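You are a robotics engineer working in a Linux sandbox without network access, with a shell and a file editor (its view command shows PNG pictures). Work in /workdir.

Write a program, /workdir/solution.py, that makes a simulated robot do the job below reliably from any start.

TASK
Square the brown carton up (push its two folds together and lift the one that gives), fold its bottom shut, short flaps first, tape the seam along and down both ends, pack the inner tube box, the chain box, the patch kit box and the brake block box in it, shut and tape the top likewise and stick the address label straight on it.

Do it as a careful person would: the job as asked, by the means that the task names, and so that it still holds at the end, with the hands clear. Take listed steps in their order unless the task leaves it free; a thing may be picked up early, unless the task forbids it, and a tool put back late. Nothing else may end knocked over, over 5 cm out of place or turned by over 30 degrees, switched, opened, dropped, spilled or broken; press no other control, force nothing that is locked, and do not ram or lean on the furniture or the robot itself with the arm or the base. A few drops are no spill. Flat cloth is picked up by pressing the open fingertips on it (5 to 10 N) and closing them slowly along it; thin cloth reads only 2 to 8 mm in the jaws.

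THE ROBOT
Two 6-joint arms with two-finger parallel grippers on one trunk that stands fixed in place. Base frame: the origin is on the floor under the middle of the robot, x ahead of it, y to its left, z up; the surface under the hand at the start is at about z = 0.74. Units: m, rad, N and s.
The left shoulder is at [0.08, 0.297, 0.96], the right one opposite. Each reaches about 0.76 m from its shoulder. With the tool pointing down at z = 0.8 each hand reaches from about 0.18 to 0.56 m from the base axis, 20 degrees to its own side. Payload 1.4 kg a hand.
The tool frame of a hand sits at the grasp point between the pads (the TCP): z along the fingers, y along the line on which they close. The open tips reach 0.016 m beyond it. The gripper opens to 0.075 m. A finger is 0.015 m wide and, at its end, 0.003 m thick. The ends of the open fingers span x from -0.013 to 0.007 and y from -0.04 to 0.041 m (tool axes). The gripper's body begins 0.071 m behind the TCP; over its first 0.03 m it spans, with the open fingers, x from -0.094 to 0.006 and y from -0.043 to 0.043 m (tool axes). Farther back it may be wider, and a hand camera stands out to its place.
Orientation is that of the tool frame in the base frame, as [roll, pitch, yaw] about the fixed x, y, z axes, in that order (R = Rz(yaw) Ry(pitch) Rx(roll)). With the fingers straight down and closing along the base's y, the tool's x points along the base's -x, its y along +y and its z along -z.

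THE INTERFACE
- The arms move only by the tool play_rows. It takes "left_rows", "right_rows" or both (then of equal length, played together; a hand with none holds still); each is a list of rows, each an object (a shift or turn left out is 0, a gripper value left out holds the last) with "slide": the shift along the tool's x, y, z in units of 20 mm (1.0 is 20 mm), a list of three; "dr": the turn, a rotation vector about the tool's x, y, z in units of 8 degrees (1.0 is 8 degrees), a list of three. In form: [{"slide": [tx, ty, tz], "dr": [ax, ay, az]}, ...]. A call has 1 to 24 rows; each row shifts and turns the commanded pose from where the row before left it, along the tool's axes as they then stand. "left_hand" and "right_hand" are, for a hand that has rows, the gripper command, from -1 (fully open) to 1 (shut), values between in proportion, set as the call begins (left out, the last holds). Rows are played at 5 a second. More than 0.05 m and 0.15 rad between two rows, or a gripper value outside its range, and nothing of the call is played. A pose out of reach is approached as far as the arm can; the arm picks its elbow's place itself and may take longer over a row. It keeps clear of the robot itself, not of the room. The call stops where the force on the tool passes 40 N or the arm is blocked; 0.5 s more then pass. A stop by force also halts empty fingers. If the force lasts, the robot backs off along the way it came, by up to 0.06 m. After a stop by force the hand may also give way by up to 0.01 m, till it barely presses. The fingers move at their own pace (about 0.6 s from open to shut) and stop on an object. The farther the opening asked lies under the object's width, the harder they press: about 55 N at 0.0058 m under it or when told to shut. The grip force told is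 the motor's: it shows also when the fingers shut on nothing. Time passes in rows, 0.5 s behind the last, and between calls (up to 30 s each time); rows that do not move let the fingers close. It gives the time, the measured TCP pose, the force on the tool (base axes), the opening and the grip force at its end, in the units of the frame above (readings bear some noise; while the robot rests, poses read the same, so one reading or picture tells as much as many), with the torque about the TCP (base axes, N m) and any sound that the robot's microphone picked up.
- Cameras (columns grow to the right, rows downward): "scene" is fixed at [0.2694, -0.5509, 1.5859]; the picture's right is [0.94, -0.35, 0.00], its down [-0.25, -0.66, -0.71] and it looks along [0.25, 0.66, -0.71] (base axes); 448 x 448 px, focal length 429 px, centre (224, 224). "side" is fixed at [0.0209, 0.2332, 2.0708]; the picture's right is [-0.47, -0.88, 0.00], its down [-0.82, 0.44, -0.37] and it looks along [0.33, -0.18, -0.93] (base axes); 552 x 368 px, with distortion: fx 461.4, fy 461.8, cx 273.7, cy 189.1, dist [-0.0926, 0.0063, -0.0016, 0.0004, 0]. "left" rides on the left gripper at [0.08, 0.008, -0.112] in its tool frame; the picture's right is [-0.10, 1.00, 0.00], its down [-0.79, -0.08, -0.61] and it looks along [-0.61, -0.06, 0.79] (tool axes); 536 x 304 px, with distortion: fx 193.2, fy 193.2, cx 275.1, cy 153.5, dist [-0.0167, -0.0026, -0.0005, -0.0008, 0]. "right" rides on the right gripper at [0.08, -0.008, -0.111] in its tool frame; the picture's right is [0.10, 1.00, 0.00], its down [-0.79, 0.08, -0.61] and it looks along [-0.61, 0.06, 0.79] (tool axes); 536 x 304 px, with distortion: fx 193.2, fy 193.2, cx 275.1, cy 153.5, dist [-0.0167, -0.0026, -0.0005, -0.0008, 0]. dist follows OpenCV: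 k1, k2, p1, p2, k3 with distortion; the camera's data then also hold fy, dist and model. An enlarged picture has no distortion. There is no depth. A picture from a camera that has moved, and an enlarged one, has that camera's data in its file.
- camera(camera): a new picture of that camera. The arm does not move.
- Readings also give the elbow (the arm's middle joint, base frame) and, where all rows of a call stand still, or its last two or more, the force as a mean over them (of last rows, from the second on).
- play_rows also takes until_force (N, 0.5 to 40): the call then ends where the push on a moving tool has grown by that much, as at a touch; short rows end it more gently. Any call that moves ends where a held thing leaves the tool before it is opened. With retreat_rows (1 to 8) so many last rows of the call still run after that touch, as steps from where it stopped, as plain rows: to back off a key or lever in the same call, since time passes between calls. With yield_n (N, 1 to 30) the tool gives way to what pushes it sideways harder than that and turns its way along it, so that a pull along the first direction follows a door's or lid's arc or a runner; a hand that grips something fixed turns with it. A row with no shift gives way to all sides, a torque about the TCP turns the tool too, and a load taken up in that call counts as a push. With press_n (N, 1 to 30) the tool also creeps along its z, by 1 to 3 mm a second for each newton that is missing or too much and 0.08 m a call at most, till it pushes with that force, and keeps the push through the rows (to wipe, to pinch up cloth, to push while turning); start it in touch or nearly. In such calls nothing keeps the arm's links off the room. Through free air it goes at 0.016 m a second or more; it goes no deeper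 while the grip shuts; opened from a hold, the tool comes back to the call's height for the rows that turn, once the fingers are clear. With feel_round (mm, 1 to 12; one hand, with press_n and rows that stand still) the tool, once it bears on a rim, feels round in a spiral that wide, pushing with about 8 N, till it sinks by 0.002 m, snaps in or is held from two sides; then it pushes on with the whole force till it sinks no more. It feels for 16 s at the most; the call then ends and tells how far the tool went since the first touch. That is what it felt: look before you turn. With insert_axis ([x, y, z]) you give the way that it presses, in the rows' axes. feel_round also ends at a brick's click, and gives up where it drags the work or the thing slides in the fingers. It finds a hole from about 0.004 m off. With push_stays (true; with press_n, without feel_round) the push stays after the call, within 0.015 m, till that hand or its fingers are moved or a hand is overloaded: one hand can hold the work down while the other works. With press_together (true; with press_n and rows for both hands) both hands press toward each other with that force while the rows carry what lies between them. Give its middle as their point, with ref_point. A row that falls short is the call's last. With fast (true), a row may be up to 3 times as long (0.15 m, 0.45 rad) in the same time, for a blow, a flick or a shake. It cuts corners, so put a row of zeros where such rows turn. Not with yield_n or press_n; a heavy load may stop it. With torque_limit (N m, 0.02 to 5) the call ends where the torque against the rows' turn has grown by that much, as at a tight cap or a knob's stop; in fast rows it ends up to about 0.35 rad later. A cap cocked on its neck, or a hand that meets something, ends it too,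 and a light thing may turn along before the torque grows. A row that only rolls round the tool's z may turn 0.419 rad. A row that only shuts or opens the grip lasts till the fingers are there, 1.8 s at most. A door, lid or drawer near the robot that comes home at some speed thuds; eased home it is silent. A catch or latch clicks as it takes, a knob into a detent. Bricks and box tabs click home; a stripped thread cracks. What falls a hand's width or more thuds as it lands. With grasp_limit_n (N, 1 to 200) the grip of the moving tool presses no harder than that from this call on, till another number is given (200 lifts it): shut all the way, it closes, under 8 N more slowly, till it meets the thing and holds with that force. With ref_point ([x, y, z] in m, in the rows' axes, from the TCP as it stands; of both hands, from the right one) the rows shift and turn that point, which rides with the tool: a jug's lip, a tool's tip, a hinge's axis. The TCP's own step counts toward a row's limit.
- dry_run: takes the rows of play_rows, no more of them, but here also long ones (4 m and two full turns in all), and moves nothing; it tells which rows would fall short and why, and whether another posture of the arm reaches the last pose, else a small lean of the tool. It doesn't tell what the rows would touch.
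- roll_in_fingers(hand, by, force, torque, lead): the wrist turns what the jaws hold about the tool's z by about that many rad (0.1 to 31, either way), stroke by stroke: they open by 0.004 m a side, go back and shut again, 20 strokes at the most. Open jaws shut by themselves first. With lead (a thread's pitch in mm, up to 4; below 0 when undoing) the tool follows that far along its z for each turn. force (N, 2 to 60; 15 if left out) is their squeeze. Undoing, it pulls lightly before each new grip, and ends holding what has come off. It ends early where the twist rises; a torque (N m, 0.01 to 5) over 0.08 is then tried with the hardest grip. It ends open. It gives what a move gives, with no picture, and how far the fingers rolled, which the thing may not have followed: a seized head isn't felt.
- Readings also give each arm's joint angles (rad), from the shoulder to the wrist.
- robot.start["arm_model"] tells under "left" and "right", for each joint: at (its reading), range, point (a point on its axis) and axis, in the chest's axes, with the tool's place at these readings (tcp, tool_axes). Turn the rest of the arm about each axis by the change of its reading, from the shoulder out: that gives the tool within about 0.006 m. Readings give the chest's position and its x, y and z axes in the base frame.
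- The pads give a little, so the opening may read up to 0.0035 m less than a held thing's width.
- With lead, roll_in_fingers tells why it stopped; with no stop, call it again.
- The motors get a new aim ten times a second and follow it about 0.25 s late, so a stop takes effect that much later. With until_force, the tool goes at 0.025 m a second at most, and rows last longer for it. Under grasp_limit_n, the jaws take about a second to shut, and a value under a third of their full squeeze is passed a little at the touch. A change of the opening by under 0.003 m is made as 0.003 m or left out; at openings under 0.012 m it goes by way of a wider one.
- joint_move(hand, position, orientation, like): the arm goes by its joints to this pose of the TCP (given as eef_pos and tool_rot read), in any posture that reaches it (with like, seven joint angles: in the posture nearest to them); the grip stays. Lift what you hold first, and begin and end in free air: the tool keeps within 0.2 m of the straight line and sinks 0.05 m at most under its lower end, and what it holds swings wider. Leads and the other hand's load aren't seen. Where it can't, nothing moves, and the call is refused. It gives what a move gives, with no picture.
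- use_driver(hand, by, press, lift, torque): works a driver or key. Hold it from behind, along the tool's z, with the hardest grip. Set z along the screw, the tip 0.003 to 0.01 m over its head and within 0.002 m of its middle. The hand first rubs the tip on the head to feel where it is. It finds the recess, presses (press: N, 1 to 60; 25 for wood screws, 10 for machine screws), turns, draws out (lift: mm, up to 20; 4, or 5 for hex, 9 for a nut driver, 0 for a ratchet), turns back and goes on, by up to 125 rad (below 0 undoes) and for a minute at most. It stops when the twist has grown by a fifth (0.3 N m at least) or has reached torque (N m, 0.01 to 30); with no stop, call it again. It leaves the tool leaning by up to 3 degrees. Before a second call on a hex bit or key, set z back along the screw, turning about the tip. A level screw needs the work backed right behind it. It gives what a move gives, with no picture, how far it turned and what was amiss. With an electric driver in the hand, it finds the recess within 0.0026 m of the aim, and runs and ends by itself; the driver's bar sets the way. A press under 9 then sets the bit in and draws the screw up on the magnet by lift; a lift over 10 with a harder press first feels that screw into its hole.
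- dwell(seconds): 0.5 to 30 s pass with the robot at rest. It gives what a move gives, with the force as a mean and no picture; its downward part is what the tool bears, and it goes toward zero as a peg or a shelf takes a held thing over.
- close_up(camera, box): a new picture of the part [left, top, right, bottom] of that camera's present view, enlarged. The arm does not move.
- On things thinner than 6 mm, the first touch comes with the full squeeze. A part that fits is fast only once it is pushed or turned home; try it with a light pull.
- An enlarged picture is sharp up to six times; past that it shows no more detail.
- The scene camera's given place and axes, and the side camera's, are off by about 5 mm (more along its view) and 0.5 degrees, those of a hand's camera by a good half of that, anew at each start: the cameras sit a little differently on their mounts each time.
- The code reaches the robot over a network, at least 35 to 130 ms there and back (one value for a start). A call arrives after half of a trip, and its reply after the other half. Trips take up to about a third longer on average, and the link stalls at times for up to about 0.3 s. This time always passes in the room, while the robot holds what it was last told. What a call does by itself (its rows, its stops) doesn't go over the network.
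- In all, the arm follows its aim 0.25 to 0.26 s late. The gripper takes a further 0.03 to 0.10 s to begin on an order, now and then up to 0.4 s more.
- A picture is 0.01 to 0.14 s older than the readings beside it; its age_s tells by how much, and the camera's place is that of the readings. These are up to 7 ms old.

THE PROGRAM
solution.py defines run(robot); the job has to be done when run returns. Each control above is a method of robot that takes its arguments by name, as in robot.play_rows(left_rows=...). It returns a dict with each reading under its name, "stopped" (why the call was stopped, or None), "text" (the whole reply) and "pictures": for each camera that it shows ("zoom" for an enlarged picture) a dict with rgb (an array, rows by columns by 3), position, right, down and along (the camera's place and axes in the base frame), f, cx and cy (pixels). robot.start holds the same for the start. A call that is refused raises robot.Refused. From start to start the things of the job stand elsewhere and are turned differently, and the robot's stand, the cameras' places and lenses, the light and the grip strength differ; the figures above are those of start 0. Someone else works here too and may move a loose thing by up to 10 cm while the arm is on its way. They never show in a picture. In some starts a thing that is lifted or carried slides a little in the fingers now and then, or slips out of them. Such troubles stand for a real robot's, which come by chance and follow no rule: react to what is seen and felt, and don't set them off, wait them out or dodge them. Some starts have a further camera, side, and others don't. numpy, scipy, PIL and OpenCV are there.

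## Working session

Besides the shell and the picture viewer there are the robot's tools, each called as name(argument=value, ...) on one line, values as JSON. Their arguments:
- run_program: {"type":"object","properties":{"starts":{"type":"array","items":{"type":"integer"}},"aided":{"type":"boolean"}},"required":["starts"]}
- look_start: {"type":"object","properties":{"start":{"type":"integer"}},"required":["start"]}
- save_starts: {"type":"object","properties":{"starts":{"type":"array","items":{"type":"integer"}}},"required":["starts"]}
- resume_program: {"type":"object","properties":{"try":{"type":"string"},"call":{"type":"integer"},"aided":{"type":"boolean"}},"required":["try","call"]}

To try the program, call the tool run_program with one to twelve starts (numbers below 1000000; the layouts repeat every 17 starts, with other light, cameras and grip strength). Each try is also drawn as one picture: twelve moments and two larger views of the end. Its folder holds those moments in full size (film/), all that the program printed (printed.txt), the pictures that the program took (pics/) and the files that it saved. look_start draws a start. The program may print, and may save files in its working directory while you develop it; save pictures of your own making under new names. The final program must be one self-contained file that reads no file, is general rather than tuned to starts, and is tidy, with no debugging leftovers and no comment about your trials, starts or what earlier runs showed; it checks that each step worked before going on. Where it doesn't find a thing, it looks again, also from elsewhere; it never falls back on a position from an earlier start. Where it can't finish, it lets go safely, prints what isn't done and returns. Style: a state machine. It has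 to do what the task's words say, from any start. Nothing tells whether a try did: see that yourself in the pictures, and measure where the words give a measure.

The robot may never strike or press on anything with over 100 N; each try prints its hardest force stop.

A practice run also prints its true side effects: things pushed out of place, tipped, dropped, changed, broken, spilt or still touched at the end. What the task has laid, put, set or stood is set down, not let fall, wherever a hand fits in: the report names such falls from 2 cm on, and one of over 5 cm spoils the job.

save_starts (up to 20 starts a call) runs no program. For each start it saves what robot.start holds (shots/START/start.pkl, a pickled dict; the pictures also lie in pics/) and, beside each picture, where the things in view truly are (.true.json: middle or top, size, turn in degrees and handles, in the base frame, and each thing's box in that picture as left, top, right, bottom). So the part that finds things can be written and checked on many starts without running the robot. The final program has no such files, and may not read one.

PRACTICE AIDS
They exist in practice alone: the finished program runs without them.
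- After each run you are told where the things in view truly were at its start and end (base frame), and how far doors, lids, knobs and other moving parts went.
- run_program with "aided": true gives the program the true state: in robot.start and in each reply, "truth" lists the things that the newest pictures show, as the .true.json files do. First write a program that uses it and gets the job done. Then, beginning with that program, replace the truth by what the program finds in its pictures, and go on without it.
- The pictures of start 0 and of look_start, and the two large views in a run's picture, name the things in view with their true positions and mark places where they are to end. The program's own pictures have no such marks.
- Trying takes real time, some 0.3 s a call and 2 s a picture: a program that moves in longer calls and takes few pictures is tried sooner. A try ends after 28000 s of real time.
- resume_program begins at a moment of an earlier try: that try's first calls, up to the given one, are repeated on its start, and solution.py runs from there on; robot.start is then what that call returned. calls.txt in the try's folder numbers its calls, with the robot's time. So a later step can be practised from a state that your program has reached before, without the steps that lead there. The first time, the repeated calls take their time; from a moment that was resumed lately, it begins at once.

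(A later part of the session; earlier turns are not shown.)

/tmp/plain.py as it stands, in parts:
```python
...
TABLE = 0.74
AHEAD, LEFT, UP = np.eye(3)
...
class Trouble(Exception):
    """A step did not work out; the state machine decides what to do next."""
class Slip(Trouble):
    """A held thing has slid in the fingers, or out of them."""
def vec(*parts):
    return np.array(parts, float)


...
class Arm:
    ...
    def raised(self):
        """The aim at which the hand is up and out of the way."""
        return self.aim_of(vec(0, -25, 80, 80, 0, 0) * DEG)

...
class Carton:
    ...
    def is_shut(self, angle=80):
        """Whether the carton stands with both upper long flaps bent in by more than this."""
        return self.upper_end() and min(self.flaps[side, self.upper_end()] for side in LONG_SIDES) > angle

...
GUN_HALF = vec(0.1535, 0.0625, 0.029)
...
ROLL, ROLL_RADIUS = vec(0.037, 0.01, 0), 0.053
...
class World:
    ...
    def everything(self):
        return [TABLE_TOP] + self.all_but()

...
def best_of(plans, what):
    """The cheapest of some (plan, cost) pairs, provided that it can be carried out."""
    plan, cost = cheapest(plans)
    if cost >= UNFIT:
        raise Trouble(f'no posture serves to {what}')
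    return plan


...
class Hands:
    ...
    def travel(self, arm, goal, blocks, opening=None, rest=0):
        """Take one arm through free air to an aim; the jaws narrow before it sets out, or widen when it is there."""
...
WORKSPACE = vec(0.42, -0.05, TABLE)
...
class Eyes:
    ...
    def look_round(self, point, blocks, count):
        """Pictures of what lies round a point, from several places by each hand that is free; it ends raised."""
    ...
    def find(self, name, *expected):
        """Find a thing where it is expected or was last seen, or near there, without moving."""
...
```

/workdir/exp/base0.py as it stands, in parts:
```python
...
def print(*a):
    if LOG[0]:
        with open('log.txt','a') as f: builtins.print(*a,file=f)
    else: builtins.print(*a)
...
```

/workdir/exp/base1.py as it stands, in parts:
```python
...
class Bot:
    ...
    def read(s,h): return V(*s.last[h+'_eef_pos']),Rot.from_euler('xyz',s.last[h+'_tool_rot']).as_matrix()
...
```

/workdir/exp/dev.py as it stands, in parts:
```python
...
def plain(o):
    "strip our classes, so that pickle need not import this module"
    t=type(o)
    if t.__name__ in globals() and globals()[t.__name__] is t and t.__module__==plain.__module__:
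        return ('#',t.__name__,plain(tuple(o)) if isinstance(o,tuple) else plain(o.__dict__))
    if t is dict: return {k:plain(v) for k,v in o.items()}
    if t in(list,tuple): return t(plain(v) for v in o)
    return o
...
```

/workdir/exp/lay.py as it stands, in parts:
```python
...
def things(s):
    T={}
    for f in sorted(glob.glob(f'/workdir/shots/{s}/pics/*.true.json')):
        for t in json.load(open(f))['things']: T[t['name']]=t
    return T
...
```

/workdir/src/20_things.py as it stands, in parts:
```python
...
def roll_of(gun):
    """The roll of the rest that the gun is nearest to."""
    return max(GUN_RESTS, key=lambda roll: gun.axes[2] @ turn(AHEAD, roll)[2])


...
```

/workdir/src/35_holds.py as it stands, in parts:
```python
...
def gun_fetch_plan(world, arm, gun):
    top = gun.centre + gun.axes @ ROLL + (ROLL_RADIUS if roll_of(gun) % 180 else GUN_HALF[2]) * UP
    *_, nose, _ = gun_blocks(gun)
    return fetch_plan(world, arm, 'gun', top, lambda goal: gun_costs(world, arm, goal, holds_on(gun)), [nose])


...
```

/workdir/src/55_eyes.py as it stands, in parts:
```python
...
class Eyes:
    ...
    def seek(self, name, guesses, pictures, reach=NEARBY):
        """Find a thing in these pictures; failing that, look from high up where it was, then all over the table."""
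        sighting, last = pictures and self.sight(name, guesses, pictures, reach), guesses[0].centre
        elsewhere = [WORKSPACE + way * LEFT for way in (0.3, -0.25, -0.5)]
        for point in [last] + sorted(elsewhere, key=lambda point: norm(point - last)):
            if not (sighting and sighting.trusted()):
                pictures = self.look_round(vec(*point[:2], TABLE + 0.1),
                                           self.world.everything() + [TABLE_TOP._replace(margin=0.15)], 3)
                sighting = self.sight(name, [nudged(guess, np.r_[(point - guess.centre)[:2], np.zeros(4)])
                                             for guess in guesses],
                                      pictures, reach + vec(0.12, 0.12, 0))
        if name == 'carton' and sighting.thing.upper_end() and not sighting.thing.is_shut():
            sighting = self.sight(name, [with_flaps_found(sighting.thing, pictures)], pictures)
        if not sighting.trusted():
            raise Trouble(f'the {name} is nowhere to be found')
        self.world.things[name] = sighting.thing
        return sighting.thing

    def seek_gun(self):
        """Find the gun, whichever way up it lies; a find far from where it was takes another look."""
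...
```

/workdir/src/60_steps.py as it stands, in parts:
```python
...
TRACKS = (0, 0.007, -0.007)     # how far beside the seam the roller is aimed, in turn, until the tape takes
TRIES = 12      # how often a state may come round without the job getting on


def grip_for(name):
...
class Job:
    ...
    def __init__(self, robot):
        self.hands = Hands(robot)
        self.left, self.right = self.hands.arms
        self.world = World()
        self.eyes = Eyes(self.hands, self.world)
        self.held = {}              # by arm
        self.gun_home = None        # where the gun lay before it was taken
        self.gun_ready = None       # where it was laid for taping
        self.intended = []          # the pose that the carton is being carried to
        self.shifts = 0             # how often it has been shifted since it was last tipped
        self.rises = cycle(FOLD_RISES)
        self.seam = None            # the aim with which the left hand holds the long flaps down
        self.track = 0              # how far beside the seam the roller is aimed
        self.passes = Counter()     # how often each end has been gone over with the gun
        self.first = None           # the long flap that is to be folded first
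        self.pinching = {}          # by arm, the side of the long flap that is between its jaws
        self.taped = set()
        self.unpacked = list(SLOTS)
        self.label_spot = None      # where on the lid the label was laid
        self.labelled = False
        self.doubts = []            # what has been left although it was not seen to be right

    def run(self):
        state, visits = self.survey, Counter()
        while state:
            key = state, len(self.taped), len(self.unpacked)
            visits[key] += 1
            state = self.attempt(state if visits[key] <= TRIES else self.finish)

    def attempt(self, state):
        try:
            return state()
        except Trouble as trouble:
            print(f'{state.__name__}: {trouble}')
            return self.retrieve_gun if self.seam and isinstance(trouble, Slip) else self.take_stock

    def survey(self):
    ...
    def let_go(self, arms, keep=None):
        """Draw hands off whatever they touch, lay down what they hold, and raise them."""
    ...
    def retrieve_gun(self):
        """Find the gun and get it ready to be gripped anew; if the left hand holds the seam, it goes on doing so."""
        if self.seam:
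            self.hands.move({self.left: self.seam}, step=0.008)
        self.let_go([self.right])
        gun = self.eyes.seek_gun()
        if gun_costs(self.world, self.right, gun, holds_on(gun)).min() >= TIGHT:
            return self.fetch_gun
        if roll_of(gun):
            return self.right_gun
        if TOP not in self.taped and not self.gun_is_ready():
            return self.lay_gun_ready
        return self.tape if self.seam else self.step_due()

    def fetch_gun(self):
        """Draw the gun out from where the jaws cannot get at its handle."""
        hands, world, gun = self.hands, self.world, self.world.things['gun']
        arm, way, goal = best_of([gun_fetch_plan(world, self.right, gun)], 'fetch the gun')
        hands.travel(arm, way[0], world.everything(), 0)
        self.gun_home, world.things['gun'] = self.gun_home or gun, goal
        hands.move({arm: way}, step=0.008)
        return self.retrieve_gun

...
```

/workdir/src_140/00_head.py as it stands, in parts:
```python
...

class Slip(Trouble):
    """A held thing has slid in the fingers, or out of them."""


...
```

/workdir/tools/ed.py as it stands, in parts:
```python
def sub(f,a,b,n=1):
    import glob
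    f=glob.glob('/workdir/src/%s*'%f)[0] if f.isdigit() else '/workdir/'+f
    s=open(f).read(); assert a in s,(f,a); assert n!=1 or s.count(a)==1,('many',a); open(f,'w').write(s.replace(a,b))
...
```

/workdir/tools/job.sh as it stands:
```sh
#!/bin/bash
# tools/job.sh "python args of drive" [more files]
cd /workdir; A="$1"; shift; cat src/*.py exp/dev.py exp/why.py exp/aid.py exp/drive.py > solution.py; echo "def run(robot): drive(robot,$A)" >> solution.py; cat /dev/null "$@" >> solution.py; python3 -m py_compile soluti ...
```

View /workdir/view/c.png

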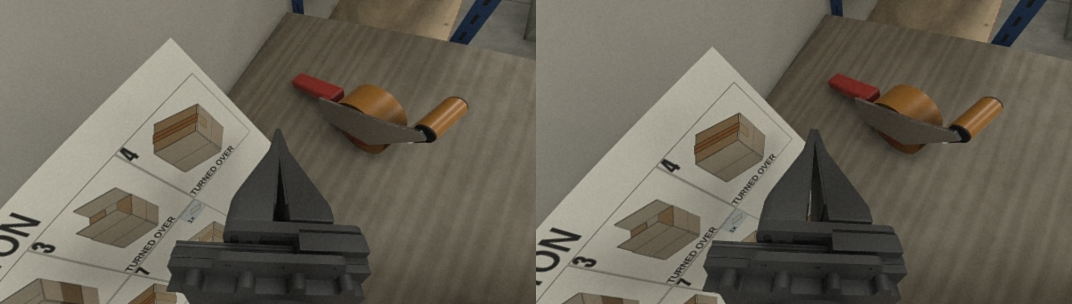

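```bash
cd /workdir && grep -n "class Trouble" -A14 src/*.py | cut -d- -f2- | cut -c1-130; sed -n 646,668p src/60_steps.py; cd tools && python3 - <<'EOF'
from ed import *
sub('60','''        self.let_go([self.right])
        gun = self.eyes.seek_gun()
''','''        self.let_go([self.right])
        self.hands.travel(self.right, self.right.raised(), self.world.everything())
        if self.seam and not self.eyes.find('carton').is_shut():
            raise Trouble('the long flaps have got away')
        gun = self.eyes.seek_gun()
''')
sub('60','''        hands, world, gun = self.hands, self.world, self.world.things['gun']
        arm, way, goal = best_of([gun_fetch_plan''','''        hands, world, gun = self.hands, self.world, self.world.things['gun']
        if roll_of(gun) % 180:
            raise Lost('the gun lies on edge with its handle out of reach')
        arm, way, goal = best_of([gun_fetch_plan''')
sub('35','''    top = gun.centre + gun.axes @ ROLL + (ROLL_RADIUS if roll_of(gun) % 180 else GUN_HALF[2]) * UP
''','''    top = gun.centre + gun.axes @ ROLL + GUN_HALF[2] * UP
''')
sub('55','''self.look_round(vec(*point[:2], TABLE + 0.1),''','''self.look_round(vec(min(point[0], WORKSPACE[0] + 0.08), point[1], TABLE + 0.1),''')
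sub('55',"raise Trouble(f'the {name} is nowhere to be found')","raise Lost(f'the {name} is nowhere to be found')")
sub('60','''without the job getting on
''','''without the job getting on
LOSSES = 4      # how often a thing may be found lost before the job is given up
''')
sub('60','''        self.doubts = []  ''','''        self.losses = 0
        self.doubts = []  ''')
sub('60','state if visits[key] <= TRIES else self.finish','state if visits[key] <= TRIES and self.losses < LOSSES else self.finish')
sub('60','''            print(f'{state.__name__}: {trouble}')
''','''            print(f'{state.__name__}: {trouble}')
            self.losses += isinstance(trouble, Lost)
''')
import glob
f=[f for f in glob.glob('../src/*.py') if 'class Slip(' in open(f).read()][0]
s=open(f).read()
s=s.replace('class Slip(','class Lost(Trouble):\n    """A thing is not to be found, or not to be reached."""\n\n\nclass Slip(',1)
open(f,'w').write(s)
EOF
python3 wrap.py; cd ..; cat src/*.py > /tmp/plain.py; python3 -m pyflakes /tmp/plain.py 2>&1 | head; awk 'length>120' /tmp/plain.py | head -3; grep -n "def attempt\|TRIES" tools/*.py tools/job.sh | head; cat tools/mockall.sh
```

```text
src/00_head.py:24:class Trouble(Exception):
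25-    """A step did not work out; the state machine decides what to do next."""
26-
27-
28-class Slip(Trouble):
29-    """A held thing has slid in the fingers, or out of them."""
30-
31-
32-class Crowded(Trouble):
33-    """The robot has cut a move short to keep its arms apart."""
34-
35-
36-def vec(*parts):
37-    return np.array(parts, float)
38-
        gripped = self.held[right]
        hands.move({right: shifted(right.aim, 0.08 * UP)}, step=0.015)
        self.approach('carton', lambda carton: {right: self.rolling(TAPE_BEFORE)}, None)
        if slip_between(gripped.hold, self.check_hold(right)) > SLIP:
            raise Slip('the gun has slid in the fingers')
        self.note_held(right, *gripped)     # while nothing has slid, this is truer than what the picture tells
        self.taping_slope()
        if not any(map(self.start_tape, np.roll(TRACKS, -self.passes[world.carton.upper_end()]))):
            raise Trouble('the tape does not take')
        return self.tape_far_end

    def tape_far_end(self):
        """Roll on along the seam and down the left end wall of the braced carton, and tear the tape off."""
        hands, world, left, right = self.hands, self.world, self.left, self.right
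        carton, slope, self.seam = world.carton, self.taping_slope(), None
        hands.move({left: shifted(left.aim, ZERO)}, step=0.012)
        hands.draw_off(left, 0.03 * UP + 0.05 * carton.along(), 0.012)
        if not self.eyes.confirm(carton).is_shut():
            raise Trouble('the carton did not stay shut')
        self.stand_back(left)
        felt = np.clip(self.roll(tape_along(slope))[2] - ROLLER_RADIUS, -0.01, 0.008) * UP
        (over, brace), = self.approach('carton', lambda carton: {left: best_of([brace_plan(
            world, left, carton.lid(), swept(right, self.rolling(*tape_braced(slope))))], 'brace the carton')}, 0)
python3.13: No module named pyflakes
tools/mock.py:41:S.TRIES*=1+9*('FAULT' in os.environ); S.log=print; S.MOCK=True
#!/bin/bash
cd /workdir; export OMP_NUM_THREADS=1; mkdir -p /tmp/m; echo "${@:-$(seq 0 16)}" | tr ' ' '\n' | xargs -P2 -I{} sh -c 'LAY={} python3 tools/mock.py $(({}%17)) > /tmp/m/{}.txt 2>&1'
for n in ${@:-$(seq 0 16)}; do echo "$n: $(grep -c '^===' /tmp/m/$n.txt) $(grep -E 'TROUBLE|Done|Error' /tmp/m/$n.txt | cut -c1-130 | head -3) $(tail -1 /tmp/m/$n.txt | cut -d, -f2)"; done
```

```bash
cd /workdir && tools/job.sh "None,troubles=0"; timeout 200 tools/mockall.sh 1 7; grep -n "FAULT" tools/mock.py | cut -c1-200; python3 - <<'E'
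import ast,builtins
src=open('/tmp/plain.py').read(); t=ast.parse(src)
defined=set(dir(builtins))
for n in ast.walk(t):
    if isinstance(n,(ast.FunctionDef,ast.ClassDef)): defined.add(n.name)
    elif isinstance(n,ast.Name) and isinstance(n.ctx,ast.Store): defined.add(n.id)
    elif isinstance(n,ast.arg): defined.add(n.arg)
    elif isinstance(n,ast.alias): defined.add((n.asname or n.name).split('.')[0])
    elif isinstance(n,ast.ExceptHandler) and n.name: defined.add(n.name)
used={n.id for n in ast.walk(t) if isinstance(n,ast.Name) and isinstance(n.ctx,ast.Load)}
attrs={n.attr for n in ast.walk(t) if isinstance(n,ast.Attribute)}
print('undefined',used-defined)
print('unused',[n.name for n in ast.walk(t) if isinstance(n,(ast.FunctionDef,ast.ClassDef)) and n.name not in used|attrs and not n.name.startswith('__')], [d for d in defined if d.isupper() and d not in used and d not in dir(builtins)])
E
cp solution_140.py solution.py
```

```text
1: 32 PRINT Done.  cpu 89.9
7: 33 PRINT Done.  cpu 77.9
26:        if RG.random()<float(os.environ.get('FAULT',0)) and s.calls>8: cut=RG.integers(0,max(len(k.get(h+'_rows',[])) for h in s.pose)+1); r['stopped']='injected'
41:S.TRIES*=1+9*('FAULT' in os.environ); S.log=print; S.MOCK=True
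undefined set()
unused [] ['STRIDE']
```

```bash
cd /workdir && grep -n "STRIDE" src/*.py | head -4; tools/job.sh "None,troubles=0"; FAULT=0.03 timeout 75 tools/mockall.sh 3 9; pkill -f tools/mock.py; for n in 3 9; do grep -c "=== .*retrieve_gun" /tmp/m/$n.txt; grep -c "^===" /tmp/m/$n.txt; grep -i "Traceback\|Error" /tmp/m/$n.txt | head -3; done; cat src/*.py > solution.py; rm -rf src_147; cp -r src src_147; cp solution.py solution_147.py; python3 -c "import solution; print(solution.run)"; grep -n "truth\|open(\|pickle" solution.py | head
```

```text
src/35_holds.py:12:ASTRIDE = 0.04      # the opening of the jaws that take the carton past square
src/35_holds.py:75:    depth = ASTRIDE * np.sin(24 * DEG) - BOARD
src/35_holds.py:78:    return aim._replace(at=TIP - ASTRIDE / 2 * LEFT, force=-press * UP)
src/50_vision.py:78:    STRIDE = 4
3: 3 TROUBLE a move was cut short: injected #27 ['lay_gun_ready:2537', 'move_gun:2531', 'put_down:2470', 'release:2457', 'settle:1533',  cpu 1.3
9: 3 TROUBLE a move was cut short: injected #14 ['lay_gun_ready:2537', 'move_gun:2529', 'take_gun:2521', 'settle:1533', 'move:1508']  cpu 0.9
0
3
0
3
<function run at 0x7f33e03dcd60>
```

```bash
cd /workdir && tail -8 /tmp/m/3.txt | cut -c1-220; sed -n 41,75p tools/mock.py | cut -c1-200; cat tools/job.sh
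```

```text
=== #0 survey t=0 cpu=0 
=== #4 lay_gun_ready t=0 cpu=1 0.450 -0.170 0.746 u90 z0.00 th2 
   #25 injected []
PRINT lay_gun_ready: a move was cut short: injected
TROUBLE a move was cut short: injected #27 ['lay_gun_ready:2537', 'move_gun:2531', 'put_down:2470', 'release:2457', 'settle:1533', 'move:1508']
=== end #27
mock ok: 27 calls 79 rows ~35 s, cpu 1.3
S.TRIES*=1+9*('FAULT' in os.environ); S.log=print; S.MOCK=True
r=R(); t=time.time(); run(r); print('mock ok: %d calls %d rows ~%.0f s, cpu %.1f'%(r.calls,r.rows,r.rows*.2+r.calls*.7,time.time()-t))
#!/bin/bash
# tools/job.sh "python args of drive" [more files]
cd /workdir; A="$1"; shift; cat src/*.py exp/dev.py exp/why.py exp/aid.py exp/drive.py > solution.py; echo "def run(robot): drive(robot,$A)" >> solution.py; cat /dev/null "$@" >> solution.py; python3 -m py_compile solution.py
```

```bash
cd /workdir && tools/job.sh "None,troubles=5"; export PYTHONUNBUFFERED=1; FAULT=0.02 timeout 40 tools/mockall.sh 3 9 >/dev/null; pkill -f tools/mock.py; for n in 3 9; do grep "^===" /tmp/m/$n.txt | awk '{printf "%s ",$3}'; echo; grep -i "Traceback\|Error" /tmp/m/$n.txt | head -3; done; cp solution_147.py solution.py; cmp solution.py <(cat src/*.py) && echo plain
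```

```text
survey lay_gun_ready take_stock retrieve_gun lay_gun_ready open_up take_stock retrieve_gun open_up square_up stand_up take_stock retrieve_gun stand_up 
survey lay_gun_ready take_stock retrieve_gun lay_gun_ready take_stock retrieve_gun lay_gun_ready take_stock retrieve_gun lay_gun_ready open_up square_up stand_up 
plain
```

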